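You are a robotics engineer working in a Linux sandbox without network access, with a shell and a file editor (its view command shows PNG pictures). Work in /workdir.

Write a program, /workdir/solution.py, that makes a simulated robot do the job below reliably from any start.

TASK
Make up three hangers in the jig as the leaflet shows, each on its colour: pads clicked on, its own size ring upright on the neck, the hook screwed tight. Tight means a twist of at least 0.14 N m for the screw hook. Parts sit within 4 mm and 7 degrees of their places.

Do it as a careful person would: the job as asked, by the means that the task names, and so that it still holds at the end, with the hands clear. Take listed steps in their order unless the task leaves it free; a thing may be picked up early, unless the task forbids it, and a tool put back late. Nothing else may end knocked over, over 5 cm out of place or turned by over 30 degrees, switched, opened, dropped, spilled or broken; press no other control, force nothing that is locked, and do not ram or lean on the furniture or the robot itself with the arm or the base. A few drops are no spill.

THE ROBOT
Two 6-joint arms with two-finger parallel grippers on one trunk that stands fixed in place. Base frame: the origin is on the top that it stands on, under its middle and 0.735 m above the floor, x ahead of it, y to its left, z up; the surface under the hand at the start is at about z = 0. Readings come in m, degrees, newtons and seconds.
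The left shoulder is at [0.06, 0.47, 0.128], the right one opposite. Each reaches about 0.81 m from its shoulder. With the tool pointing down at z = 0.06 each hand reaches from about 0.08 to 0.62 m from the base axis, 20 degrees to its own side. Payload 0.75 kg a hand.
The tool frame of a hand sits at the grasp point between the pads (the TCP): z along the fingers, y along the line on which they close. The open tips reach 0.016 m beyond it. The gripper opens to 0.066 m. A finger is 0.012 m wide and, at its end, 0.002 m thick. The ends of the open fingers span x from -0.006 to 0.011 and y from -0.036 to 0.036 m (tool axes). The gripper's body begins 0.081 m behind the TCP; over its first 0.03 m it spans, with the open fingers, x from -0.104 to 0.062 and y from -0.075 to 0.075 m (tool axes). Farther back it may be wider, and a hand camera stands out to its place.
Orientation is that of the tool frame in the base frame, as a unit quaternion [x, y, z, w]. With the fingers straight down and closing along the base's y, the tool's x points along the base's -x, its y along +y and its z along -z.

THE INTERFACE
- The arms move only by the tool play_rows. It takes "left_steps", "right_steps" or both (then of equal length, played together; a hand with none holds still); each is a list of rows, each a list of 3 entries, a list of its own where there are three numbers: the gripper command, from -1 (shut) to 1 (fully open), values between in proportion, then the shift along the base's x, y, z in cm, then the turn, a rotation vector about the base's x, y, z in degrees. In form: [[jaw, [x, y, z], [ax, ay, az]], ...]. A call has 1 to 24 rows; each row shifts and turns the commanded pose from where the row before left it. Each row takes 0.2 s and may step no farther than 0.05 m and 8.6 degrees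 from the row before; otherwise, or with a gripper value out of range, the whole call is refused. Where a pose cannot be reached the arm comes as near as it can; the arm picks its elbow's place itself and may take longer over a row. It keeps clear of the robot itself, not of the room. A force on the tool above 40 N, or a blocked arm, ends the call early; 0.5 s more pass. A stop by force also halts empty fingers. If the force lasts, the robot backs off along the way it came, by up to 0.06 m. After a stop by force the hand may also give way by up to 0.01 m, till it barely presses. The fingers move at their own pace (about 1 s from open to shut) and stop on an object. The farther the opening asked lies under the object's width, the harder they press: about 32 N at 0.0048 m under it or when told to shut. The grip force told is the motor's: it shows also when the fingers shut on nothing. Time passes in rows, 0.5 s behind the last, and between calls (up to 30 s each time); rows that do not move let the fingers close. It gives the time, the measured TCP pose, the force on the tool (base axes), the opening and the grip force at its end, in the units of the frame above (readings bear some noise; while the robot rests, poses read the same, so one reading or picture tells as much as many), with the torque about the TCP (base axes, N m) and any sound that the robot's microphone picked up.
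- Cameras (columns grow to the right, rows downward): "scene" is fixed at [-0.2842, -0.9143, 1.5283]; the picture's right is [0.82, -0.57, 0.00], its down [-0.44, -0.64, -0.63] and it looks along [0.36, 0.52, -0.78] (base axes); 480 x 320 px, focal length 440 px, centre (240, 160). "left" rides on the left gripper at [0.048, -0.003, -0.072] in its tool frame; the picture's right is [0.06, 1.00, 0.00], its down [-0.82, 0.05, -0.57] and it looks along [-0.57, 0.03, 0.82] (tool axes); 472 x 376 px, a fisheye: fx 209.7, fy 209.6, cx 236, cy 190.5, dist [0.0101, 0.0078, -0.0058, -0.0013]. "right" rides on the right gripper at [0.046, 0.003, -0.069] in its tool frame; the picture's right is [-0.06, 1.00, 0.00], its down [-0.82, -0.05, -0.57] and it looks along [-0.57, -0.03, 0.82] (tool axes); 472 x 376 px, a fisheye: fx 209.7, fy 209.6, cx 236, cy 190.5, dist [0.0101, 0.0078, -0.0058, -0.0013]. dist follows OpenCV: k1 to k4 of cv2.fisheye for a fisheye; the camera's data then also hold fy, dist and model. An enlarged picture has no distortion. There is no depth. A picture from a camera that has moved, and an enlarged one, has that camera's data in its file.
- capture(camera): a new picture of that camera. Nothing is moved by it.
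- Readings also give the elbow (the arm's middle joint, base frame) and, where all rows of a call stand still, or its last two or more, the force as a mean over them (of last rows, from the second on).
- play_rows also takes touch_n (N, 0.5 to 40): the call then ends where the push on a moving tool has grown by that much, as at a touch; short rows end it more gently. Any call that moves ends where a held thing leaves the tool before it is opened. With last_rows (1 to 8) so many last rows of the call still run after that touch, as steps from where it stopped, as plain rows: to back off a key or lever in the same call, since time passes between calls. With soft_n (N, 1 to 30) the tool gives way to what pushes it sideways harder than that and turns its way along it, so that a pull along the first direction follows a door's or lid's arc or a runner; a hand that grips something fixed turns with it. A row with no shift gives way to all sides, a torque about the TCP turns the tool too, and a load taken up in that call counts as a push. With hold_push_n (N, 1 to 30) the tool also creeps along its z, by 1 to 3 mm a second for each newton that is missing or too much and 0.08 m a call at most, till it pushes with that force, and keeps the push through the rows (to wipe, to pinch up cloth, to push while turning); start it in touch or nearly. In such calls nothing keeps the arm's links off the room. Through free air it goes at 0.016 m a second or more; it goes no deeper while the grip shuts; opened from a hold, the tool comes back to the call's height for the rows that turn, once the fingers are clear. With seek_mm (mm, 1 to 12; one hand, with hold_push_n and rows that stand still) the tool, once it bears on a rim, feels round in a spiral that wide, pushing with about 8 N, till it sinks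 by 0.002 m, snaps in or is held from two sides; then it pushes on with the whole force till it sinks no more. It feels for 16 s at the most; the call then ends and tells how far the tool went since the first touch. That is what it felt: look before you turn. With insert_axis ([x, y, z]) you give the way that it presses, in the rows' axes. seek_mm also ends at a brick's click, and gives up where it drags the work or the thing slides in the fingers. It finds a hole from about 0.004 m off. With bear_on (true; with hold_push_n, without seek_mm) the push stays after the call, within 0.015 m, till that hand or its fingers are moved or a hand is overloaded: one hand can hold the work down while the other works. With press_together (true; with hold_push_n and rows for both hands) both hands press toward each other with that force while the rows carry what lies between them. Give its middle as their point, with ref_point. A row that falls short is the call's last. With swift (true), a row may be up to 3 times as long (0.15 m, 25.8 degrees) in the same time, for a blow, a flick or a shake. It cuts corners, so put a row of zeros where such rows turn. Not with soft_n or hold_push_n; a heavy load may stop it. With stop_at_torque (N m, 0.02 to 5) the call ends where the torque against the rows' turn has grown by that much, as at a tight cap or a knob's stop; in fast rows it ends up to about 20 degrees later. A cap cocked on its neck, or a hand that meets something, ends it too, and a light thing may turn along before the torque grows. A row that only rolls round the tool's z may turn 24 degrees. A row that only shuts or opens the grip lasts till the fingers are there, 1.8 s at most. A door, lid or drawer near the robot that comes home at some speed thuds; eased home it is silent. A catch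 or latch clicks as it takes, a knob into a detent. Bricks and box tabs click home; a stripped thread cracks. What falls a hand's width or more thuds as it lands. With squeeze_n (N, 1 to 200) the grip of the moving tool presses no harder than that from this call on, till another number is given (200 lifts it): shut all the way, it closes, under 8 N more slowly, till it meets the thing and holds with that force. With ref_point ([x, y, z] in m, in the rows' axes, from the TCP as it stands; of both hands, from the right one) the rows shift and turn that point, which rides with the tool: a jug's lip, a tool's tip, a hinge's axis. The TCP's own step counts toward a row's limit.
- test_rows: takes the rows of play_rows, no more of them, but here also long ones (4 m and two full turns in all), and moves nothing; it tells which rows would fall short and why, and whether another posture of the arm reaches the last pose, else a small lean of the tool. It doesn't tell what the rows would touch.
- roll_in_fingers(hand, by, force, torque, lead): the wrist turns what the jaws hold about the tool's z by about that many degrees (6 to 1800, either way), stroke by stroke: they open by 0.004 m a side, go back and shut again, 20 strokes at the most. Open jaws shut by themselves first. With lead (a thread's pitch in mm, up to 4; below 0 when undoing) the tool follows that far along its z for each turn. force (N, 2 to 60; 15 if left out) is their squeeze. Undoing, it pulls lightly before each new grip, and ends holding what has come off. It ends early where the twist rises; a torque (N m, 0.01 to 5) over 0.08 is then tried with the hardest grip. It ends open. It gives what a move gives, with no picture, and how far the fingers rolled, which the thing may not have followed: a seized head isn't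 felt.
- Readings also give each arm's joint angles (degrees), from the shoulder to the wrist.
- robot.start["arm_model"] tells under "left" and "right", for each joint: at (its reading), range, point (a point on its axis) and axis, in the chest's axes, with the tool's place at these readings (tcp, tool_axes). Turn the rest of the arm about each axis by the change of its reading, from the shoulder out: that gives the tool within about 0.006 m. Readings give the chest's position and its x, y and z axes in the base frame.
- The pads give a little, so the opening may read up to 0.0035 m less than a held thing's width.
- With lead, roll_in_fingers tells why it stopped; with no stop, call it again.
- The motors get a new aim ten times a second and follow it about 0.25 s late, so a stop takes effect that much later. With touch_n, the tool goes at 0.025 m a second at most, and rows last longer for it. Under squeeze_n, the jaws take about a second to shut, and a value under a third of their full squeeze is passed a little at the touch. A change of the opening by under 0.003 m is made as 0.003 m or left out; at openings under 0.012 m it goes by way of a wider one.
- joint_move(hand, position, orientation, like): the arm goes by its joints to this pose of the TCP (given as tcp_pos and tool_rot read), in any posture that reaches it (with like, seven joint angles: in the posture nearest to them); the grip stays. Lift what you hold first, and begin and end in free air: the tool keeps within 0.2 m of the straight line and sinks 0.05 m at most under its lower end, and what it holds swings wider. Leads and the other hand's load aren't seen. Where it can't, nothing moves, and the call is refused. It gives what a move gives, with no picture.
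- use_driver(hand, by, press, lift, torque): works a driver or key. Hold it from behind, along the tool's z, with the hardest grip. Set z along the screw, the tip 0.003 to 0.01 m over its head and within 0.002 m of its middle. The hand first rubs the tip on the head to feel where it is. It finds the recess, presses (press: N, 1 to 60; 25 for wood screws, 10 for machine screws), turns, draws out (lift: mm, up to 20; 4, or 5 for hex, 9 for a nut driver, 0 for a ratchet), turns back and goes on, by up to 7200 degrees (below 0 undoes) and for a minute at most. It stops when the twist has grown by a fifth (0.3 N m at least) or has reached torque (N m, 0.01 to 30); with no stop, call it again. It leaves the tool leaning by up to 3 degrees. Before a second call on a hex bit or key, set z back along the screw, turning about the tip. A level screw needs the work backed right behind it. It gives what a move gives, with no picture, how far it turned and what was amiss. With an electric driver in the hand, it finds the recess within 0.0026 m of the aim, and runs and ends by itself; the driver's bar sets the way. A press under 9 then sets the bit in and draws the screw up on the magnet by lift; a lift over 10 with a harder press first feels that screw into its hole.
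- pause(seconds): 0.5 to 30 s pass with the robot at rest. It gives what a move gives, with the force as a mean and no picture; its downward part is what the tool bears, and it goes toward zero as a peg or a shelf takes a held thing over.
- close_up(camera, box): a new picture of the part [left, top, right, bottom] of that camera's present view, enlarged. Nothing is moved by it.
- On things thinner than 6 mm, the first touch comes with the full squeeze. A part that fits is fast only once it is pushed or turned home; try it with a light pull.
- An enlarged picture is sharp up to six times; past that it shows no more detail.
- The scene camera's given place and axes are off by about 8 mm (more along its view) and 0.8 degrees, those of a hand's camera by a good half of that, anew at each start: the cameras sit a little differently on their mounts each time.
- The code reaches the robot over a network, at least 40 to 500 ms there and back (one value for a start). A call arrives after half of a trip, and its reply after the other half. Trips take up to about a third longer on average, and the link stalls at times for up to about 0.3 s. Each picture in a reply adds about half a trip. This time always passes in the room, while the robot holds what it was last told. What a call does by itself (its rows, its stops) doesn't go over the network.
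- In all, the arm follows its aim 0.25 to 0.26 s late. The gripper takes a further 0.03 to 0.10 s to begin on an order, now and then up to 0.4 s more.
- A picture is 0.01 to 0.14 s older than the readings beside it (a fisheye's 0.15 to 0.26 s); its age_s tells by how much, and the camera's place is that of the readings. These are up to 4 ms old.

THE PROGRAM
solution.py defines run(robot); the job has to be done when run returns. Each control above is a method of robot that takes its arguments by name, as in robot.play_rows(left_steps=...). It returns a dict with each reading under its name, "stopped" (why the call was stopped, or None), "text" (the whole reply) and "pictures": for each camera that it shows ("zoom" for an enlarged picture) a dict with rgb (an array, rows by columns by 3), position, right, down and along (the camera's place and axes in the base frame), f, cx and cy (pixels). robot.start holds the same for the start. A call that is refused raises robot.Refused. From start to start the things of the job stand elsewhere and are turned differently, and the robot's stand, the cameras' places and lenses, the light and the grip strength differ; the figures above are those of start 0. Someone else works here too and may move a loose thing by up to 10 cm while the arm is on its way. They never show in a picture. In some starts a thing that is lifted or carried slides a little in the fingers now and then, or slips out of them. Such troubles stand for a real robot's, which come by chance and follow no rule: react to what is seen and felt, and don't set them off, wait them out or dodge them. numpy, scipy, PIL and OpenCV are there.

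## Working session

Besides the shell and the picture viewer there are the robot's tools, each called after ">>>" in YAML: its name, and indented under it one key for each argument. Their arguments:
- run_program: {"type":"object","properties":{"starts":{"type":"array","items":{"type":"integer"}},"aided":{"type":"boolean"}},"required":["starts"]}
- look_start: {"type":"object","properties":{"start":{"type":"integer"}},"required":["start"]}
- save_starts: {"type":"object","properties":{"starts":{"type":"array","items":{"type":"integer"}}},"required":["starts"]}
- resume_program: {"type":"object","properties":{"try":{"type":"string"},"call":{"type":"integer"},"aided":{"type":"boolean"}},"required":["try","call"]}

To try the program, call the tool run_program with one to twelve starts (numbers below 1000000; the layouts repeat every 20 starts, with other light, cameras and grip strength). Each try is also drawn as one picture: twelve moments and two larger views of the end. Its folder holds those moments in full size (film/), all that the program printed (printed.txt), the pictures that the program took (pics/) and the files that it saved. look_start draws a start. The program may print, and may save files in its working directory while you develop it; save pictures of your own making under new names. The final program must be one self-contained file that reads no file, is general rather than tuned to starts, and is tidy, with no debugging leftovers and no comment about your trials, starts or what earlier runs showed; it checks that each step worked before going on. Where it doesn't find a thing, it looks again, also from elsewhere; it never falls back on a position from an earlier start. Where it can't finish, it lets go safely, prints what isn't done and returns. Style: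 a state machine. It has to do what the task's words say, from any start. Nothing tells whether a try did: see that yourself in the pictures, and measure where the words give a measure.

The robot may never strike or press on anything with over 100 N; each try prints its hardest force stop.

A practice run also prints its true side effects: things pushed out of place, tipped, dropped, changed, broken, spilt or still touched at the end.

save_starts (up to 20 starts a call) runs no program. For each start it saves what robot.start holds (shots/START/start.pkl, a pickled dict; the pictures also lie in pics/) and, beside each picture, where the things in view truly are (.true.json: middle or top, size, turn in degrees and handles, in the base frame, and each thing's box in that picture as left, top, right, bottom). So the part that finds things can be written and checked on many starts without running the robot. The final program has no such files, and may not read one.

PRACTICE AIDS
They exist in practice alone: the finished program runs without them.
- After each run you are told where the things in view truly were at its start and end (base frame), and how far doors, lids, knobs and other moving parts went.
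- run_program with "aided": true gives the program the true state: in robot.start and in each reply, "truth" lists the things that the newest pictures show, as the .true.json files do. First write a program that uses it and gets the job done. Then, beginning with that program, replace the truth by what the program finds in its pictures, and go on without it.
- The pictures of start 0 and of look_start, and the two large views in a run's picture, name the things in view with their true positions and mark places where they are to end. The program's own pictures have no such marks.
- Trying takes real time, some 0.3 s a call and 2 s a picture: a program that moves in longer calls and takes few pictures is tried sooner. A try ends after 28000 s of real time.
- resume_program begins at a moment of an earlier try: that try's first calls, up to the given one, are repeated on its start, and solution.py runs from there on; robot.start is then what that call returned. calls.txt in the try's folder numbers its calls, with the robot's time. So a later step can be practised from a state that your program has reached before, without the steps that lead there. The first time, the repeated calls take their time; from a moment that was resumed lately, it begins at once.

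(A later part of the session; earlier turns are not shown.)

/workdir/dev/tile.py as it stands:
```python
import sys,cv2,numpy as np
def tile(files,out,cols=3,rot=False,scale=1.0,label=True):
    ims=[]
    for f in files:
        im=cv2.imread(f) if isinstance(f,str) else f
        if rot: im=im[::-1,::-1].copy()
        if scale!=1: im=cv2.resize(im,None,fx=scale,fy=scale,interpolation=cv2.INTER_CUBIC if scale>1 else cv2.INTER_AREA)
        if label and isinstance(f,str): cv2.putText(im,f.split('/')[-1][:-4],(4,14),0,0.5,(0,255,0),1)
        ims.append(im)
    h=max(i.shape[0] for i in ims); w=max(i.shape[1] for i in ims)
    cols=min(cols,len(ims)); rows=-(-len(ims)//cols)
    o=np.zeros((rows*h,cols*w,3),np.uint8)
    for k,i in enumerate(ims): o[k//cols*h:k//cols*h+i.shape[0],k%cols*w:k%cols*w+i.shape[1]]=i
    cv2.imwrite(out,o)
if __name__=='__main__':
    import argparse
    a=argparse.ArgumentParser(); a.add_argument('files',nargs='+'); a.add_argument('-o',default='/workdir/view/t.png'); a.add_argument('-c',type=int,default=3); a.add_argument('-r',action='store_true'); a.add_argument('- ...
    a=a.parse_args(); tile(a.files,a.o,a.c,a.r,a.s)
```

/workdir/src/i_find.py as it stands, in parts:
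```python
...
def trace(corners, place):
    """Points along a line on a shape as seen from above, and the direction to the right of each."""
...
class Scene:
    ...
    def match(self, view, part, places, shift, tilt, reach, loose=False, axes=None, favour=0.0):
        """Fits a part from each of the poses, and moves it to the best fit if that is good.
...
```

```bash
cd /workdir; sed -n 1,387p src/f_arm.py
```

```text
from e_kinematics import *  # DEV


# ---------------------------------------------------------------------------------------------
# One arm: moving, gripping and looking
# ---------------------------------------------------------------------------------------------

WIDE = 0.066
JOINT = np.eye(6)
CHANCE = np.random.default_rng(0)


def sag(joints):
    """By how many degrees the joints would hang under their aims if they had no friction."""
    return np.array([0, 2.35 * norm(links(joints)[1][:2]), 0.45, 0, 0.1, 0])


def stiction(joints):
    """How many degrees an aim has to lead before its joint follows."""
    return np.array([0.08, 1.65 * norm(links(joints)[1][:2]), 0.42, 0.12, 0.25, 0.18])


class Trouble(Exception):
    """A step did not go as planned."""


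class Link:
    """Passes calls on to the robot, and keeps its newest readings and what it has heard."""

    def __init__(self, robot):
        self.robot = robot
        self.readings = robot.start
        self.sounds = []

    def call(self, control, **arguments):
        try:
            reply = getattr(self.robot, control)(**arguments)
        except self.robot.Refused as refusal:
            raise Trouble(f"{control} was refused: {refusal}") from None
        if "time" in reply:
            self.readings = reply
            self.sounds += [line for line in reply["text"].splitlines() if line.startswith("heard")]
        return reply

    def heard(self, sound):
        return any(sound in line for line in self.sounds)


class Arm:
    def __init__(self, link, side):
        self.link, self.side = link, side
        self.signs = np.array([-1, 1, 1, -1, 1, -1]) if side == "left" else np.ones(6)
        self.kinematics = Kinematics(pose(SHOULDERS[side]))
        self.lens = View(link.readings["pictures"][side])
        self.mount = inv(self.read_pose()) @ self.lens.frame
        self.aim = self.neutral
        self.opening = WIDE
        self.view = None
        self.target = self.joints
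        self.mishaps = np.zeros((0, 6))

    def reading(self, name):
        return self.link.readings[f"{self.side}_{name}"]

    def read_pose(self):
        return pose(self.reading("tcp_pos"), Rotation.from_quat(self.reading("tool_rot")).as_matrix())

    @property
    def joints(self):
        """The joint readings, made finer by the reading of the tool's pose."""
        joints = np.delete(self.reading("joint angles"), 2) * self.signs
        tool = links(joints)[2]
        weights = np.array([1e4] * 3 + [1e3] * 3)
        slopes = 100 * differences(tool, links(joints + np.eye(6) / 100)[2]) * weights
        miss = differences(tool, pose(-SHOULDERS[self.side]) @ self.read_pose()) * weights
        return joints + np.linalg.solve(slopes @ slopes.T + np.eye(6) * 1100, slopes @ miss)

    @property
    def neutral(self):
        """The aim under which no joint tends to move."""
        joints = self.joints
        return joints - sag(joints)

    @property
    def tool(self):
        return self.kinematics.tool(self.joints)

    @property
    def width(self):
        return self.reading("grip_width")

    def note_mishap(self):
        self.mishaps = np.vstack([self.mishaps, self.target])

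    def wariness(self, joints):
        """A cost that grows with the number of mishaps in postures like these."""
        apart = np.abs(joints[..., None, :] - self.mishaps).max(-1)
        return 1.5 * np.exp(-(apart / 25) ** 2).sum(-1) ** 2

    # Moving

    def anchor(self, joints=None):
        """In free air, gives the robot its aim outright, since stops, pushes and long ways shift the aim.

        Given a posture, the arm goes there by its joints, as it can even with a straight elbow.
        """
        aim = self.neutral if joints is None else joints - sag(joints)
        told = links(aim)[2]
        with contextlib.suppress(Trouble):
            self.link.call("joint_move", hand=self.side, position=(told[:3, 3] + SHOULDERS[self.side]).tolist(),
                           orientation=Rotation.from_matrix(told[:3, :3]).as_quat().tolist(),
                           like=np.insert(aim * self.signs, 2, 0).tolist())
            self.aim = aim

    def play(self, aims, **options):
        """Plays one row for each aim. Tells whether they all ran."""
        jaw = float(np.clip(2 * self.opening / WIDE - 1, -1, 1))
        for first in range(0, len(aims), 24):
            batch = np.array([self.aim, *aims[first:first + 24]])
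            told = links(batch)[2]
            rows = [[jaw, (100 * (b - a)[:3, 3]).tolist(), turn_of(b[:3, :3] @ a[:3, :3].T).tolist()]
                    for a, b in zip(told, told[1:])]
            reply = self.link.call("play_rows", **{f"{self.side}_steps": rows}, **options)
            self.aim = batch[-1]
            if reply["stopped"] or "out of reach" in reply["text"]:
                self.aim = self.neutral
                return False
        return True

    def aims_along(self, path, stride):
        """Aims that draw the joints along a path in spite of their sag and friction."""
        aims, before = [], self.joints
        pull = (self.aim - self.neutral) / stiction(before)
        for joints in path:
            change = joints - before
            pull = pull + (np.sign(change) - pull) * np.clip((np.abs(change) - 0.02) / 0.08, 0, 1)
            last, before = (aims or [self.aim])[-1], joints
            for count in itertools.count(1):
                steps = np.linspace(last, joints - sag(joints) + pull * stiction(joints), count + 1)
                told = links(steps)[2]
                moves = differences(told[:-1], told[1:])
                if (np.linalg.norm(moves[:, :3], axis=1).max() < stride
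                        and np.linalg.norm(moves[:, 3:], axis=1).max() < math.radians(8.3)):
                    break
            aims += list(steps[1:])
        return aims

    def follow(self, path, stride=0.04, rest=1, **options):
        """Moves through joint angles. Tells whether it ran to the end."""
        self.target = path[-1]
        aims = self.aims_along(path, stride)
        return self.play(aims + aims[-1:] * rest, **options)

    def line(self, start, goal, step=0.012):
        distance, degrees = gap(start, goal)
        count = max(1, math.ceil(distance / step), math.ceil(degrees / 6))
        return self.kinematics.joints(np.array([blend(start, goal, k / count) for k in range(1, count + 1)]))

    def slide(self, goal, step=0.012, **options):
        """Moves the tool along a straight line. Tells whether it ran to the end."""
        path = self.line(self.tool, goal, step)
        if leeway(path).min() < min(-4, leeway(self.joints) - 1):
            raise Trouble("the way is out of reach")
        return self.follow(path, **options)

    def drift(self, goal):
        """How far to the side the tool is apt to stray on its way down from a goal that it has just slid to."""
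        outward = unit((goal - self.kinematics.shoulder)[:3, 3] * (X + Y))
        return 0.6 * (self.tool - goal)[:3, 3] * (X + Y) + 0.5 * MM * outward

    def shift(self, way, **options):
        """Moves the aim by a vector of the world, leaving the joints to trail as they do."""
        told = links(self.aim)[2]
        way = self.kinematics.shoulder[:3, :3].T @ way
        count = math.ceil(norm(way) / (4 * MM))
        return self.play([solve(pose(way * k / count) @ told) for k in range(1, count + 1)], **options)

    def swivel(self, motion):
        """Turns the aim by a small motion of the world, so that the tool goes on pressing as it does."""
        told = links(self.aim)[2]
        goal = told @ inv(self.tool) @ motion @ self.tool
        return self.play([solve(blend(told, goal, share)) for share in (0.2, 0.4, 0.6, 0.8, 1, 1)])

    def limbs_clear(self, room, joints, girth):
        """Which postures keep the arm's links off things, and the hand off the arm's own foot."""
        elbow, wrist, hand = links(joints + np.degrees(self.kinematics.values[6:12]))
        tools = self.kinematics.tool(joints)
        crook = hinge(2, joints[..., 0]) @ hinge(1, joints[..., 1]) @ (UPPER_ARM * Z)
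        limb = np.stack([crook] + [elbow + share * (wrist - elbow) for share in (0, 0.4, 0.6, 0.8, 1)], -2)
        limb = np.concatenate([put(self.kinematics.shoulder, limb),
                               (tools[..., :3, 3] - 0.16 * tools[..., :3, 2])[..., None, :]], -2)
        clear = (limb[..., 2] - room.level(limb, girth)).min(-1) > girth
        for back, radius in ((0, 0.148), (0.09, 0.186)):
            x, y, z = np.moveaxis(hand[..., :3, 3] - back * hand[..., :3, 2], -1, 0)
            clear &= (np.hypot(x, y) > radius) | (z > 0.08)
        return clear

    def clear(self, room, joints, opening, margin, under=None, load=None, girth=0.04):
        """Which postures keep the arm, the hand and its load off things."""
        tools = self.kinematics.tool(joints)
        clear = self.limbs_clear(room, joints, girth) & room.admits(tools, opening, margin, under)
        return clear if load is None else clear & (room.headroom(tools, load, margin) > margin)

    def route(self, room, start, goal, load=None):
        """A clear path between two postures, by way of raised or random ones where need be."""
        opening, ends = max(self.opening, self.width), np.array([start, goal])
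        tools = self.kinematics.tool(ends)
        astray = ends.mean(0) + CHANCE.uniform(-1, 1, (120, 6)) * (np.ptp(ends, axis=0) / 2 + (15, 30, 30, 15, 25, 0))
        stops = np.vstack([*(self.kinematics.joints(lifted(tools, rise)) for rise in (0.02, 0.05, 0.1, 0.16)),
                           *(ends - JOINT[1] * up for up in (5, 12, 22, 38)),
                           astray[(leeway(astray) > 8) & self.clear(room, astray, opening, 0.05, 0.1)][:30]])
        stops = np.vstack([ends, stops[leeway(stops) > min(leeway(ends).min(), 0)]])

        def passable(a, b, margin, girth):
            path = np.linspace(stops[a], stops[b], 2 + int(np.abs(stops[b] - stops[a]).max() / 1.5))
            way = np.min(np.linalg.norm(self.kinematics.tool(path)[:, None, :3, 3] - tools[:, :3, 3], axis=2)
                         + np.abs(path[:, None] - ends).max(2) * MM, axis=1)
            midway, throughout = path[way > max(2.5 * margin, 0.008)], path[way > 0.008]
            return (self.clear(room, midway, opening, margin, None, load, girth).all()
                    and self.clear(room, throughout, opening, min(margin, 0.003), None, load, 0.65 * girth).all())

        for margin, girth in ((0.035, 0.04), (0.02, 0.04), (0.008, 0.04), (0.003, 0.03), (0, 0.02)):
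            lengths, passed = np.linalg.norm(stops[:, None] - stops, axis=2) + 15, set()
            while True:
                onward, nodes = dijkstra(lengths, indices=1, return_predecessors=True)[1], [0]
                if onward[0] < 0:
                    break
                while nodes[-1] != 1:
                    nodes.append(onward[nodes[-1]])
                for a, b in set(zip(nodes, nodes[1:])) - passed:
                    if not passable(a, b, margin, girth):
                        lengths[a, b] = lengths[b, a] = np.inf
                        break
                    passed.add((a, b))
                else:
                    return stops[nodes[1:]]
        return None

    def travel(self, room, goal, load=None):
        self.anchor()
        self.target = goal
        path = self.route(room, self.joints, goal, load)
        if path is None:
            raise Trouble("there is no clear way")
        if not self.follow(path, rest=2):
            raise Trouble(f"the arm did not get there: {self.link.readings['stopped'] or 'out of reach'}")
        self.anchor()

    def grip(self, opening, **options):
        self.opening = opening
        self.play([self.aim] * 2, **options)
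        return self.width

    def pinch(self):
        """Shuts the fingers on a thing, and keeps them centred at full squeeze."""
        self.grip(max(self.grip(0) - 5.2 * MM, 0))

    def twist(self, degrees, torque, advance):
        """Rolls the tool clockwise by up to so many degrees, and moves it on along its axis as it does.

        Tells whether it met that torque.
        """
        def bearing():
            return -np.dot(self.reading("wrist_torque"), self.read_pose()[:3, 2])

        end, slowly = self.joints[5] + degrees, False
        for _ in range(40):
            left = (JOINT_HIGH[5] + 4 if slowly else end) - self.joints[5]
            if left < 4 or bearing() >= torque:
                break
            if slowly:
                self.play([self.aim + JOINT[5] * 4])
            else:
                goal = self.kinematics.joints(backed(self.tool, -advance * left / 180))
                goal[5] = self.joints[5] + left
                # The torque is watched about the first row's axis, so that row has to be a roll.
                self.follow([self.joints + (goal - self.joints) / 8, goal], rest=0, stop_at_torque=0.15)
                slowly = "torque" in (self.link.readings["stopped"] or "")
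        met = bearing() >= torque
        if slowly:
            self.play([self.aim - JOINT[5] * 6])
        return met

    def withdraw(self, room):
        """Draws the hand back and up, if it is among things. An arm that is hemmed in rises and swings free."""
        opening = max(self.opening, self.width)
        for _ in range(3):
            path = self.line(self.tool, lifted(backed(self.tool, 0.015), 0.015))
            if room.admits(self.tool, opening, 0.02):
                break
            if leeway(path).min() < -4 or not self.limbs_clear(room, path[-1], 0.03):
                path = self.line(self.tool, lifted(self.tool, 0.015))
            if leeway(path).min() > -4:
                self.follow(path)
        if not self.clear(room, self.joints, opening, 0, girth=0.025):
            postures = self.joints - JOINT[1] * 15 + np.outer(sorted(range(-30, 31, 3), key=abs), JOINT[0])
            self.follow(postures[[0, np.argmax(self.clear(room, postures, opening, 0.01))]])

    # Looking

    def look(self, points=None, least=60):
        """A picture, enlarged round the points if there are any."""
        if points is None:
            picture = self.link.call("capture", camera=self.side)["pictures"][self.side]
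        else:
            lens = self.lens
            lens.frame = self.tool @ self.mount
            pixels = lens.pixels(points)
            half = min(max(np.ptp(pixels, axis=0).max() / 2 + 8, least / 2), 140)
            middle = np.clip((pixels.min(0) + pixels.max(0)) / 2, half, [lens.width - half, lens.height - half])
            box = [int(value) for value in (*(middle - half), *(middle + half))]
            picture = self.link.call("close_up", camera=self.side, box=box)["pictures"]["zoom"]
        view = View(picture)
        view.joints = self.joints
        view.fingers = fingers_at(self.width)
        self.pose_view(view)
        self.view = view if points is None else self.view
        return view

    def viewpoint(self, room, spot, distance, slant=0, side=None):
        """The cost and the posture of a clear view of a spot, at a slant from above and from that side."""
        ways = np.array([(tilt, yaw, roll) for tilt in range(max(slant - 24, 0), slant + 25, 12)
                         for yaw in range(0, 360, 30 if tilt else 360) for roll in range(0, 360, 20)])
        cameras = np.tile(pose(spot), (len(ways), 1, 1))
        cameras[:, :3, :3] = hinge(2, ways[:, 1]) @ hinge(1, ways[:, 0]) @ hinge(2, ways[:, 2]) @ DOWNWARD
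        joints = self.kinematics.joints(cameras @ pose(-Z * distance) @ spin(X * -22) @ inv(self.mount))
        costs = np.abs(ways[:, 0] - slant) / 10 + np.abs(joints - self.joints).max(1) / 150
        costs += 3 / (1 + leeway(joints).clip(0) / 2) + (0 if side is None else np.abs(wrap(ways[:, 1] - side)) / 30)
        costs += self.wariness(joints)
        costs[(leeway(joints) < 2) | ~self.clear(room, joints, WIDE, 0.02)] = np.inf
        return costs.min(), joints[np.argmin(costs)]

    def pose_view(self, view):
        """Sets a view where the newest knowledge of the arm has it."""
        view.tool = self.kinematics.tool(view.joints)
        view.frame = view.tool @ self.mount
        view.screens = [(shape, inv(self.mount) @ place, 1.5 * MM) for shape, place in view.fingers]

    def find_mount(self):
        """Fits the fingers in the hand's own pictures, which tells how the camera sits on the hand."""
        views = []
        for opening in (0.02, 0.043, WIDE):
            self.grip(opening)
            whole = self.link.call("capture", camera=self.side)["pictures"][self.side]
            middle = self.link.call("close_up", camera=self.side, box=[126, 100, 346, 320])["pictures"]["zoom"]
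            for picture in (whole, middle):
                views.append(View(picture))
                views[-1].frame, views[-1].fingers = self.mount, fingers_at(self.width)
        pivot = pose(self.mount[:3, 3])
        options = dict(parts=lambda view: [(shape, inv(pivot) @ place) for shape, place in view.fingers],
                       spread=np.array([0.004] * 3 + [0.4] * 3), only=lambda points: points[:, 2] > -0.0285, pitch=4)
        rough = Fit(views[::2], pivot=pivot, reaches=(28, 16, 8, 4), **options)
        fit = Fit(views, pivot=rough.pivot, reaches=(6, 4, 3), **options)
        if fit.share > 0.6:
            self.mount = pivot @ inv(fit.pivot) @ self.mount
        return fit.share > 0.6

    def take_bearings(self, view, others=(), guesses=(np.eye(4),), least=0.6):
        """Fits the bench in a view, and learns from that where the tool is."""
        spread = np.minimum(self.kinematics.spread(view.joints), [0.008] * 3 + [3] * 3)
        blur = 3 * (spread[:3].max() / 0.25 + math.radians(spread[3:].max())) * view.focal[0]
        reaches = [reach for reach in (25, 12) if reach < 2 * blur] + [5, 3]
        best = None
        for guess in guesses:
            tool = view.tool @ guess
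            view.frame = tool @ self.mount
            fit = Fit([view], [(BENCH, inv(tool))], tool, 3 * spread, reaches, others)
            if best is None or fit.share > best[0].share:
                best = fit, tidy(inv(fit.motion) @ tool)
            if fit.share > 0.75:
                break
        fit, tool = best
        found = fit.share > least and fit.count > 60 and gap(tool, view.tool)[0] < 4.5 * norm(spread[:3])
        if found:
            self.kinematics.learn(view.joints, tool, fit.doubt)
        self.pose_view(view)
        return found

    def overview(self, others):
        """A whole picture, set right by the bench in it even if the bench has shifted."""
        view, known = self.look(), self.kinematics
        if not self.take_bearings(view, others):
            self.kinematics = known.loosened()
            if not self.take_bearings(view, others, least=0.72):
                self.kinematics = known
                self.pose_view(view)
        return view
```

```bash
cd /workdir; d=runs/095_start137; python3 dev/tile.py $d/pics/839_right.png $d/v/148_* $d/v/153_* $d/v/222_* $d/v/275_* $d/v/281_* -c 3
```

```text
(no output)
```

View /workdir/view/t.png

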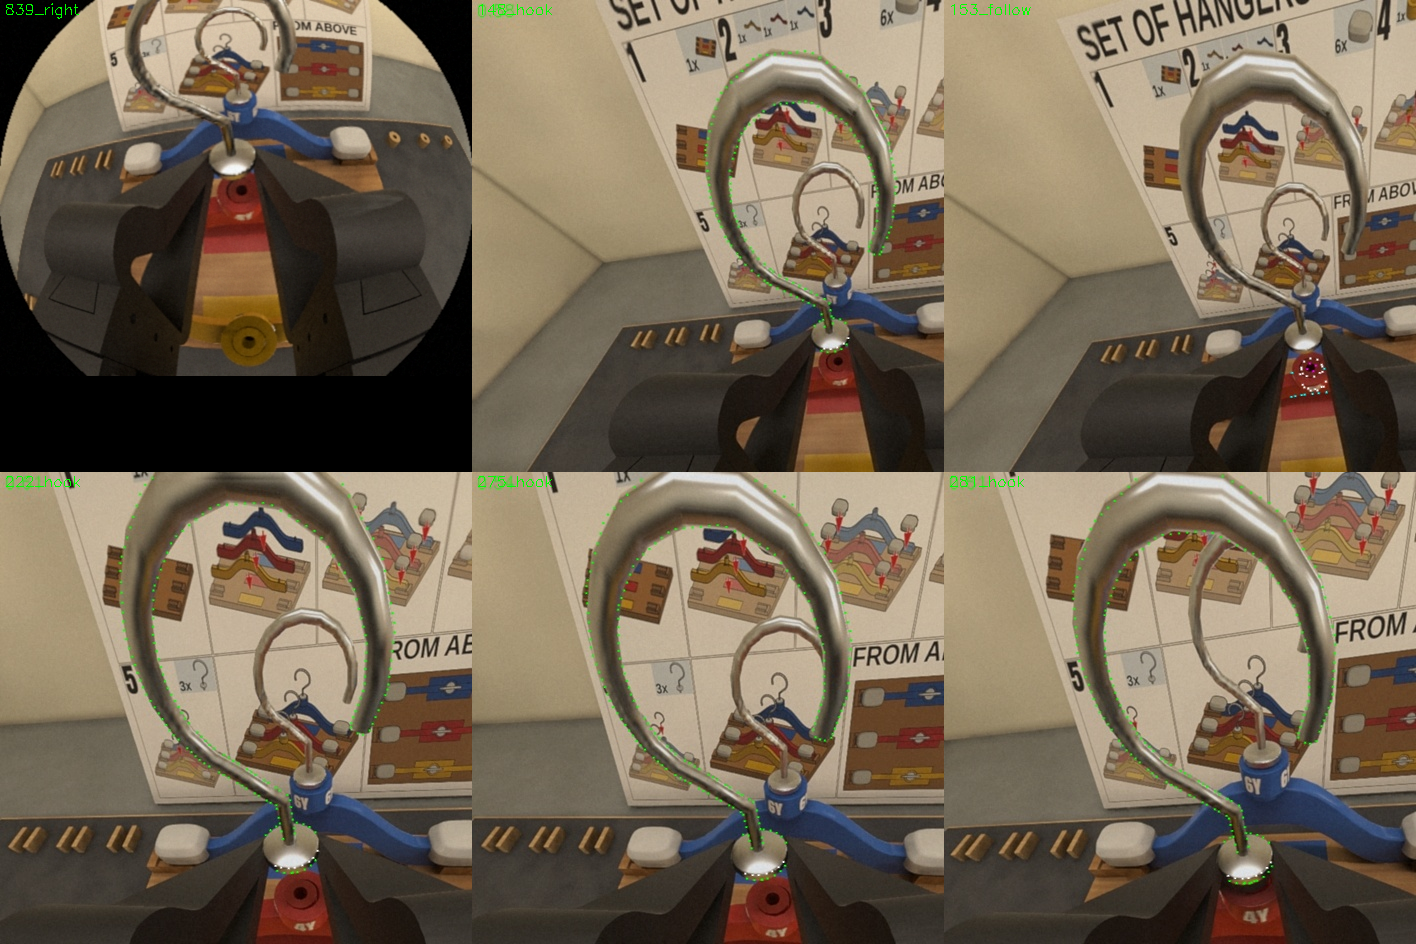

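```bash
cd /workdir; d=runs/095_start110; n=$(grep -n " v165 " $d/trace.txt | cut -d: -f1); sed -n "$((n-22)),$((n+22))p" $d/trace.txt | cut -c1-130; python3 dev/tile.py $d/v/163_* $d/v/165_* $d/v/166_* $d/v/167_* $d/v/168_* $d/v/169_* -c 3
```

```text
628 t726 grasp
    v154 hook ok 0.89/264 at [ -18.4 -418.2   49.6] tilt 106 moved 0.7/8
634 t733 carry
638 t742 put_down
    v155 hook ok 0.93/266 at [-222.8    0.9   38.9] tilt 98 moved 0.8/1
643 t747 choose
  > hook of the blue hanger left cost 8.3 final from [-222.    0.    9.] lean 57 cpu 2
643 t747 approach
    v156 hook ok 0.53/304 at [-221.6   -0.1    7.6] tilt 96 moved 2.9/3
    v157 hook ok 0.55/302 at [-221.6   -0.1    7.6] tilt 96 moved 17.9/3
654 t771 grasp
    v158 hook ok 0.70/246 at [-224.6   -2.9   41.8] tilt 96 moved 0.7/2
660 t778 carry
664 t787 insert
    v159 hook NO 0.28/248 at [ 79.   -0.7 177. ] tilt 3 moved 2.2/3
    v160 hook ok 0.40/249 at [ 80.   -0.5 182. ] tilt 9 moved 3.7/10
    v161 follow 0.91 [80.4  1.2 31. ] lean 0.1
    peck [ 3.2 -0.5 12.6] [-0.9, 1.4, 8.9] 0.018
    v162 hook NO 0.23/247 at [ 81.7  -0.6 175.3] tilt 3 moved 1.7/3
    v163 hook NO 0.39/249 at [ 83.2  -0.7 179.3] tilt 10 moved 3.4/11
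    v164 follow 0.90 [80.2  1.2 31. ] lean 0.1
    peck [-0.1 -1.   6.1] [0.7, -1.3, 5.1] 0.0181
    v165 hook NO 0.16/248 at [ 77.8   1.3 150.2] tilt 2 moved 3.3/3
    v166 hook ok 0.60/249 at [ 85.9  -3.7 148.1] tilt 17 moved 0.3/17
    peck [-0.2 -1.2  5.9] [0.7, -1.3, 5.1] 0.0181
    v167 hook NO 0.37/251 at [ 83.7  -1.8 177.1] tilt 15 moved 2.9/2
    v168 hook ok 0.53/251 at [ 84.1  -2.9 175.9] tilt 11 moved 0.4/7
    v169 follow 0.84 [79.6  1.1 31. ] lean 0.1
    peck [ 3.5  1.8 11.8] [-0.1, 2.6, 12.4] 0.018
    v170 hook ok 0.40/248 at [ 77.8   1.1 174.6] tilt 3 moved 0.6/10
    v171 hook ok 0.60/248 at [ 76.6   1.1 174.4] tilt 7 moved 0.7/7
    v172 follow 0.74 [79.7  1.3 31. ] lean 0.1
    peck [ 0.1 -0.   6.8] [-0.1, -0.4, 5.4] 0.018
    v173 hook ok 0.60/253 at [ 79.3   1.5 150.2] tilt 1 moved 0.3/1
    peck [-0.   0.1  7. ] [-0.1, -0.4, 5.4] 0.018
688 t810 start_thread
  HOOK start_thread hook of the blue hanger yaw 0.2 h 7.0
688 t810 leave
  HOOK leave hook of the blue hanger yaw 0.2 h 7.0
690 t814 check
    v174 follow 0.69 [80.3  0.5 31. ] lean 0.0
    v175 hook ok 0.41/277 at [ 79.8   1.2 149.1] tilt 0 moved 0.8/0
692 t814 screw
  HOOK screw hook of the blue hanger yaw 0.5 blue hanger z75.0 y90.0 t0 | screw hook z156.0 y90.0 t0
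    v176 follow 0.89 [80.4  1.3 31. ] lean 0.0
```

View /workdir/view/t.png

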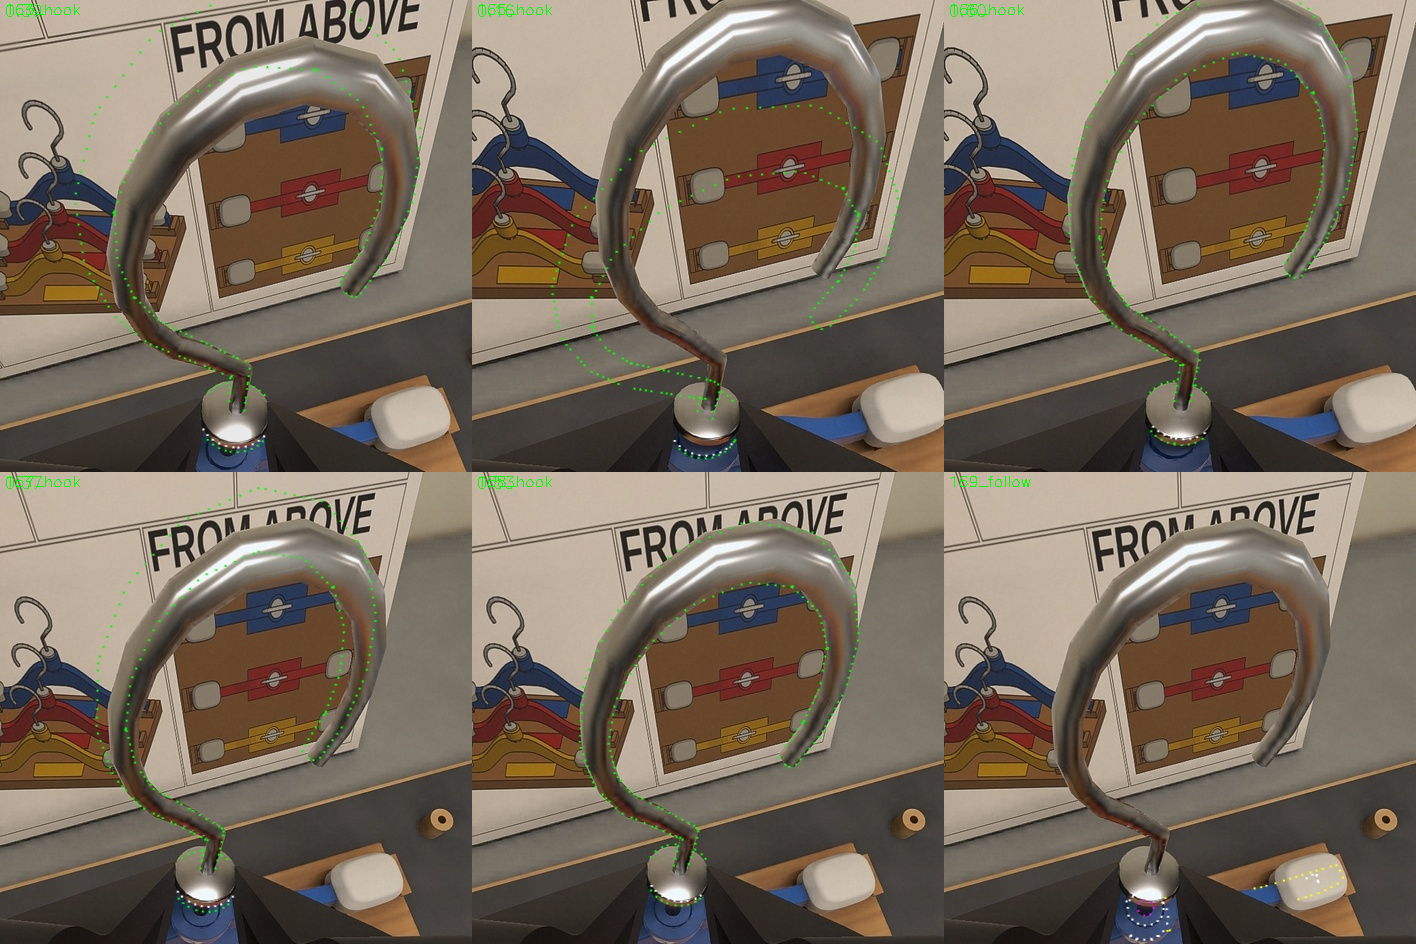

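```bash
cd /workdir; cat > dev/leans.py <<'E'
import sys,glob,re
for f in sorted(sum((glob.glob(f'/workdir/runs/{b}_start*/trace.txt') for b in sys.argv[1:]),[])):
    L=open(f).read().splitlines(); st=''; what=''; last={}
    F=[]
    for l in L:
        if re.match(r'\d+ t\d+ \w+',l): st=l.split()[2]
        if l.startswith('  > '): what=' '.join(l.split()[1:3])
        m=re.match(r'    v(\d+) follow ([\d.]+) \[\s*(\S+)\s+(\S+)\s+(\S+)\s*\] lean ([\d.]+)',l)
        if m: F.append((int(m[1]),float(m[2]),round(float(m[3])/80),float(m[6]),st,what))
    for i,(v,sh,k,lean,st,what) in enumerate(F):
        prev=[x for x in F[:i] if x[2]==k]
        if lean>5 and prev and prev[-1][3]<5:
            nxt=[(x[1],x[3],x[4][:3]) for x in F[i+1:] if x[2]==k][:4]
            print(f.split('/')[3],v,sh,st,what,'prev',prev[-1][1],nxt)
E
python3 dev/leans.py 048 05? 06? 07? 08? 09? | cut -c1-190
```

```text
048_start74 149 0.89 insert hook of prev 0.8 [(0.72, 0.1, 'ins'), (0.72, 0.4, 'che'), (0.93, 0.1, 'che'), (0.69, 0.3, 'scr')]
048_start76 175 0.67 insert hook of prev 0.53 [(0.6, 0.0, 'ins'), (0.0, 0.0, 'ins'), (0.0, 0.0, 'ins'), (0.0, 0.0, 'ins')]
048_start85 138 0.92 insert hook of prev 0.89 [(0.82, 0.1, 'ins'), (0.7, 0.2, 'che'), (0.84, 0.1, 'scr'), (0.95, 0.1, 'rev')]
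048_start85 176 0.77 insert hook of prev 0.74 [(0.62, 0.1, 'ins'), (0.0, 0.1, 'ins'), (0.75, 0.0, 'che'), (0.9, 0.1, 'scr')]
054_start81 225 0.76 insert hook of prev 0.69 [(0.47, 7.2, 'ins'), (0.45, 7.2, 'ins'), (0.53, 0.1, 'ins'), (0.52, 0.1, 'ins')]
054_start91 248 0.85 insert hook of prev 0.79 [(0.71, 0.1, 'ins'), (0.86, 0.0, 'ins'), (0.9, 7.2, 'ins'), (0.71, 0.2, 'ins')]
054_start91 257 0.9 insert hook of prev 0.86 [(0.71, 0.2, 'ins'), (0.85, 0.0, 'ins'), (0.77, 0.0, 'ins'), (0.7, 0.1, 'ins')]
054_start92 158 0.91 insert hook of prev 0.71 [(0.7, 0.1, 'ins'), (0.78, 0.0, 'ins'), (0.69, 0.1, 'che'), (0.86, 0.0, 'scr')]
054_start96 188 0.7 insert hook of prev 0.73 [(0.62, 0.1, 'ins'), (0.69, 0.1, 'ins'), (0.0, 0.1, 'ins'), (0.7, 0.0, 'ins')]
094_start112 184 0.57 insert hook of prev 0.0 [(0.34, 7.2, 'ins'), (0.33, 7.2, 'ins'), (0.36, 7.2, 'ins'), (0.26, 7.2, 'rev')]
094_start116 236 0.56 insert hook of prev 0.0 [(0.19, 7.1, 'ins'), (0.22, 7.1, 'ins'), (0.34, 7.1, 'ins'), (0.4, 7.1, 'ins')]
094_start128 215 0.8 insert hook of prev 0.82 [(0.56, 0.2, 'ins'), (0.78, 7.2, 'ins'), (0.63, 0.1, 'ins'), (0.78, 0.1, 'ins')]
094_start128 221 0.78 insert hook of prev 0.56 [(0.63, 0.1, 'ins'), (0.78, 0.1, 'ins'), (0.83, 7.4, 'ins'), (0.61, 0.1, 'ins')]
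094_start128 230 0.83 insert hook of prev 0.78 [(0.61, 0.1, 'ins'), (0.87, 0.2, 'rev'), (0.83, 0.4, 'ins'), (0.8, 0.5, 'ins')]
094_start129 179 0.54 insert hook of prev 0.73 [(0.7, 0.1, 'ins'), (0.55, 0.1, 'ins'), (0.7, 0.1, 'ins'), (0.39, 0.1, 'ins')]
094_start132 167 0.8 insert hook of prev 0.81 [(0.8, 0.1, 'ins'), (0.59, 0.1, 'che'), (0.88, 0.1, 'scr'), (0.82, 0.1, 'rev')]
095_start116 166 0.67 insert hook of prev 0.65 [(0.6, 0.0, 'ins'), (0.0, 0.0, 'ins'), (0.68, 0.1, 'ins'), (0.49, 0.1, 'ins')]
095_start129 150 0.91 insert hook of prev 0.87 [(0.73, 0.0, 'ins'), (0.96, 7.0, 'ins'), (0.71, 0.0, 'ins'), (0.68, 0.3, 'che')]
095_start129 156 0.96 insert hook of prev 0.73 [(0.71, 0.0, 'ins'), (0.68, 0.3, 'che'), (0.79, 0.1, 'scr'), (0.88, 0.1, 'rev')]
095_start129 174 0.59 insert hook of prev 0.67 [(0.0, 7.3, 'ins'), (0.0, 7.3, 'ins'), (0.0, 7.3, 'ins'), (0.99, 0.0, 'che')]
095_start131 201 0.88 insert hook of prev 0.77 [(0.65, 0.2, 'ins'), (0.79, 0.4, 'ins'), (0.81, 0.4, 'ins'), (0.74, 0.3, 'ins')]
095_start131 216 0.86 insert hook of prev 0.74 [(0.67, 0.1, 'ins'), (0.76, 0.2, 'ins'), (0.71, 0.0, 'che'), (0.93, 0.1, 'scr')]
```

```bash
cd /workdir; d=runs/095_start122; n=$(grep -n "HOOK start_thread hook of the yellow" $d/trace.txt | head -1 | cut -d: -f1); sed -n "$((n-32)),$((n+24))p" $d/trace.txt | cut -c1-130; grep -n -E "^[0-9]+ t|^  >" $d/trace.txt | awk -F: -v n=$n '$1>n' | cut -c1-120 | head -30; echo; d=runs/095_start131; n=$(grep -n "HOOK start_thread hook of the yellow" $d/trace.txt | head -1 | cut -d: -f1); sed -n "$((n-8)),$((n+32))p" $d/trace.txt | cut -c1-130; grep -B8 -A3 "force" runs/095_start137/trace.txt | cut -c1-150 | head -50
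```

```text
    v186 hook ok 0.54/214 at [-72.1   3.1 176.8] tilt 4 moved 6.9/6
    v187 follow 0.15 [-79.2   0.8  31. ] lean 0.0
    peck [ 3.1  0.4 11.7] [-0.5, 3.4, 11.4] 0.0182
    bearings False 0.0
    bearings False 0.0
    v188 hook ok 0.58/240 at [-79.4   2.4 172.8] tilt 2 moved 0.4/2
    v189 hook ok 0.59/240 at [-79.2   2.5 172.8] tilt 2 moved 0.6/2
    v190 follow 0.16 [-79.2   0.8  31. ] lean 0.0
    peck [ 2.6 -1.2 11.8] [0.4, 3.3, 12.4] 0.018
    v191 hook ok 0.64/228 at [-77.9  -0.7 175. ] tilt 5 moved 0.4/5
    v192 follow 0.22 [-79.2   0.8  31. ] lean 0.0
    peck [ 0.7 -4.6 13.6] [-0.3, -2.6, 12.1] 0.0163
    v193 hook NO 0.01/222 at [-79.8   0.5 174.7] tilt 5 moved 2.1/5
    v194 hook NO 0.06/164 at [-88.4  -0.5 164.4] tilt 35 moved 9.0/36
    v195 follow 0.20 [-79.2   0.8  31. ] lean 0.0
    peck [ 4.8  0.7 13.3] [-0.2, 2.5, 13.3] 0.0163
    v196 hook NO 0.00/226 at [-78.7   0.8 175. ] tilt 4 moved 1.5/3
    v197 hook NO 0.04/182 at [-68.6   1.1 177.3] tilt 22 moved 4.9/22
    v198 follow 0.24 [-79.2   0.8  31. ] lean 0.0
    peck [ 1.5 -2.7 12.5] [0.3, 3.1, 14.0] 0.0163
    v199 hook NO 0.00/224 at [-80.8   0.4 174.5] tilt 5 moved 2.1/4
    v200 hook NO 0.02/230 at [-84.9   0.2 173.3] tilt 18 moved 11.8/18
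    v201 follow 0.20 [-79.2   0.8  31. ] lean 0.0
    peck [ 5.5 -0.8 11.1] [0.4, -0.3, 9.5] 0.0163
    v202 hook NO 0.00/224 at [-79.9   1.2 176.3] tilt 1 moved 0.8/0
    v203 hook NO 0.05/240 at [-88.2  -0.2 175.6] tilt 5 moved 8.5/6
    v204 follow 0.35 [-79.2   0.8  31. ] lean 0.0
    peck [-2.8 -1.8  6.5] [-0.2, -0.8, 5.4] 0.0162
    v205 hook NO 0.00/205 at [-81.1  -0.9 150.8] tilt 6 moved 3.7/6
    v206 hook NO 0.06/220 at [-82.2   1.3 151.3] tilt 21 moved 9.5/21
    peck [-2.8 -1.8  6.5] [-0.2, -0.8, 5.4] 0.0162
945 t1628 start_thread
  HOOK start_thread hook of the yellow hanger yaw -0.3 h 6.5
    shift [-77.   -1.5 125.8] [0.3, 0.7, 8.7]
    swivel 13 left [0.0, -2.9, 7.5] 0.0162
947 t1632 leave
  HOOK leave hook of the yellow hanger yaw -13.4 h 5.7
949 t1636 check
    v207 follow 0.84 [-80.4   1.3  30.8] lean 0.3
    v208 hook NO 0.07/223 at [-69.3  -5.  147.6] tilt 21 moved 4.6/22
    v209 follow 0.91 [-79.8   0.6  31. ] lean 0.1
    v210 hook NO 0.36/231 at [-82.3   0.6 146.1] tilt 1 moved 3.9/103
    v211 follow 0.81 [-79.8   0.5  31. ] lean 0.0
    v212 hook NO 0.18/276 at [-79.    0.9 149.4] tilt 2 moved 1.5/158
    v213 follow 0.76 [-79.9   0.6  31. ] lean 0.2
    v214 hook NO 0.09/297 at [-79.3  -2.  148.7] tilt 2 moved 3.4/4
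    v215 follow 0.70 [-80.3   0.1  31. ] lean 0.0
    v216 hook NO 0.17/236 at [-68.8  -6.1 144.8] tilt 18 moved 6.7/179
  TROUBLE the hook of the yellow hanger is not where it was put
check: the hook of the yellow hanger is not where it was put
978 t1681 recover
979 t1684 survey
    v217 follow 0.65 [-80.2   0.1  31. ] lean 0.0
    v218 hook NO 0.30/169 at [-63.9 -15.7 163.1] tilt 20 moved 23.6/178
1291 t2169 choose
1291 t2169 review
    v219 follow 0.88 [-80.2   0.8  31. ] lean 0.1
508:947 t1632 leave
510:949 t1636 check
523:978 t1681 recover
524:979 t1684 survey
527:1291 t2169 choose
528:1291 t2169 review
530:1296 t2178 choose
531:1296 t2178 survey
537:1510 t2513 choose
538:1510 t2513 make_room
539:1510 t2513 choose
540:  > hook of the yellow hanger left cost 6.2 final from [-139.  -96.   18.] lean 24 cpu 0
541:1510 t2513 approach
543:1515 t2522 grasp
545:1521 t2532 carry
546:1525 t2541 insert
554:1530 t2546 start_thread
558:1532 t2550 leave
560:1534 t2554 check
563:1536 t2554 screw
580:1630 t2807 choose
581:1630 t2807 review
583:1635 t2815 choose
584:1635 t2815 check
587:1637 t2815 choose
588:1637 t2815 inspect
589:1637 t2815 choose
590:1637 t2815 review
592:1642 t2823 choose
593:1642 t2823 review

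    v220 hook ok 0.55/245 at [-80.6  -0.2 174.8] tilt 1 moved 0.7/1
    v221 hook ok 0.56/245 at [-80.6  -0.2 174.8] tilt 1 moved 0.8/1
    v222 follow 0.76 [-79.9   0.7  31. ] lean 0.2
    peck [-0.6 -1.1  6.4] [0.0, 0.3, 5.7] 0.0183
    v223 hook ok 0.47/245 at [-80.2  -0.3 149.5] tilt 1 moved 0.3/0
    v224 hook ok 0.45/245 at [-80.1  -0.3 149.5] tilt 1 moved 0.3/0
    peck [-0.8 -1.2  6.3] [0.0, 0.3, 5.7] 0.0183
1061 t1590 start_thread
  HOOK start_thread hook of the yellow hanger yaw -0.1 h 6.3
    shift [-76.4  -0.2 122.4] [-1.0, -0.9, 8.8]
    swivel 13 left [-0.2, -0.4, 11.3] 0.0183
1063 t1594 leave
  HOOK leave hook of the yellow hanger yaw -12.3 h 6.0
1065 t1597 check
    v225 follow 0.71 [-79.6  -0.5  31. ] lean 0.0
    v226 hook ok 0.52/296 at [-79.6  -0.6 149.1] tilt 0 moved 0.2/3
1067 t1597 screw
  HOOK screw hook of the yellow hanger yaw -15.5 yellow hanger z75.0 y-90.0 t1 | screw hook z156.0 y75.0 t1
    v227 follow 0.93 [-79.    0.2  31. ] lean 0.1
    twist -132>56 False 0.005
    twist -129>59 False 0.0047
    twist -127>61 False 0.0053
    twist -124>64 False 0.0053
    twist -122>66 False 0.005
    twist -119>69 False 0.0047
    twist -117>71 False 0.0053
    twist -114>74 False 0.005
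    twist -111>76 False 0.0053
    twist -109>79 False 0.0047
    twist -107>81 False 0.0047
    twist -104>83 False 0.0065
    ! 1160 stopped in row 4 (left hand): the torque grew by the amount asked; the commanded pose is now the measured one
    twist -102>-90 True 0.004
1165 t1833 choose
1165 t1833 review
    v228 follow 0.87 [-79.4   0.1  31. ] lean 0.2
1170 t1839 choose
1170 t1839 check
    v229 follow 0.86 [-79.5   0.3  31. ] lean 0.2
    v230 hook ok 0.48/292 at [-80.9   0.5 143.7] tilt 0 moved 1.7/0
1172 t1839 choose
313 t472 check
    v59 follow 0.87 [ 0.4  0.  31. ] lean 0.2
    v60 pad ok 0.99/93 at [  1.  114.1  58.1] tilt 0 moved 0.3/1
315 t472 choose
  > right pad of the yellow hanger right cost 5.6 rest [-222. -200.    0.] [ 0  0 90] from [ -43. -298.   21.] lean 0 cpu 1
315 t472 approach
    v61 pad ok 0.93/96 at [ -43.7 -297.5   21.2] tilt 1 moved 0.9/0
323 t487 grasp
    ! 326 stopped in row 1 (right hand): the force on the tool passed its limit at 49 N (the readings are from after the stop); th
    v62 pad NO 0.08/101 at [ -44.7 -301.5   54.8] tilt 5 moved 3.5/6
    v63 pad NO 0.31/87 at [ -43.9 -305.3   47.3] tilt 11 moved 10.8/11
  TROUBLE the pad does not hang as it was taken
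--
340 t510 choose
340 t510 review
    v65 follow 0.87 [-79.4   0.2  31. ] lean 0.1
348 t527 choose
  > right pad of the yellow hanger right cost 5.7 rest [-222. -200.    0.] [ 0  0 90] from [ -45. -301.   21.] lean 0 cpu 1
348 t527 approach
    v66 pad ok 0.97/96 at [ -44.7 -300.4   21.2] tilt 0 moved 0.5/0
356 t540 grasp
    ! 359 stopped in row 1 (right hand): the force on the tool passed its limit at 45 N (the readings are from after the stop); th
    ! 360 stopped in row 2 (right hand): the held thing left the tool; the commanded pose is now the measured one
    v67 pad ok 0.89/85 at [ -47.6 -304.    55.4] tilt 1 moved 1.8/0
362 t550 carry
--
    v121 ring ok 0.83/204 at [  0.9   1.8 109.8] tilt 0 moved 1.1/1
587 t877 choose
  > ring of the yellow hanger right cost 1.9 final from [ -61. -418.   18.] lean 29 cpu 0
587 t877 approach
    bearings False 0.0
    bearings False 0.0
    v122 ring ok 0.91/211 at [ -61.9 -418.    18.8] tilt 0 moved 0.9/1
595 t890 grasp
    ! 598 stopped in row 1 (right hand): the force on the tool passed its limit at 44 N (the readings are from after the stop); th
    v123 ring ok 0.98/180 at [ -62.1 -419.9   53.6] tilt 1 moved 2.1/3
601 t900 carry
604 t908 insert
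```

```bash
cd /workdir; d=runs/095_start122; n=$(grep -n " v186 " $d/trace.txt | head -1 | cut -d: -f1); sed -n "$((n-22)),$((n+1))p" $d/trace.txt | cut -c1-130;  python3 dev/tile.py $d/v/18[2-6]_* $d/v/189_* $d/v/191_* $d/v/193_* $d/v/205_* -c 3 -s 0.8
```

```text
866 t1511 choose
  > hook of the yellow hanger left cost 4.6 final from [-222.    0.    9.] lean 44 cpu 0
866 t1511 approach
    v173 hook ok 0.52/290 at [-222.4    1.2    7.3] tilt 96 moved 3.5/3
    v174 hook ok 0.55/291 at [-222.4    1.2    7.3] tilt 96 moved 18.1/3
876 t1532 grasp
    v175 hook ok 0.90/192 at [-224.4   -0.8   41.6] tilt 96 moved 0.6/2
882 t1541 carry
886 t1552 insert
    v176 hook ok 0.45/210 at [-80.4  -1.2 177.2] tilt 4 moved 0.7/4
    v177 hook ok 0.49/209 at [-80.6  -1.2 177.2] tilt 5 moved 0.4/4
    v178 follow 0.89 [-79.2   0.8  31. ] lean 0.0
    peck [ 1.4 -1.  10.6] [0.3, 0.4, 8.5] 0.0182
    v179 hook ok 0.44/214 at [-81.7   1.6 173.1] tilt 1 moved 0.8/2
    v180 hook ok 0.46/215 at [-81.8   1.6 173.1] tilt 1 moved 0.7/1
    v181 follow 0.14 [-79.2   0.8  31. ] lean 0.0
    peck [ 7.6 -0.5 15.9] [1.4, -0.7, 12.6] 0.0182
    v182 hook ok 0.42/226 at [-78.8   1.3 173.1] tilt 8 moved 1.4/7
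    v183 hook ok 0.43/217 at [-78.7   1.3 173.2] tilt 8 moved 1.3/7
    v184 follow 0.15 [-79.2   0.8  31. ] lean 0.0
    peck [ 5.2 -1.5 16.8] [0.8, 0.3, 15.7] 0.018
    v185 hook ok 0.53/236 at [-77.7   1.4 174.2] tilt 6 moved 0.3/5
    v186 hook ok 0.54/214 at [-72.1   3.1 176.8] tilt 4 moved 6.9/6
    v187 follow 0.15 [-79.2   0.8  31. ] lean 0.0
```

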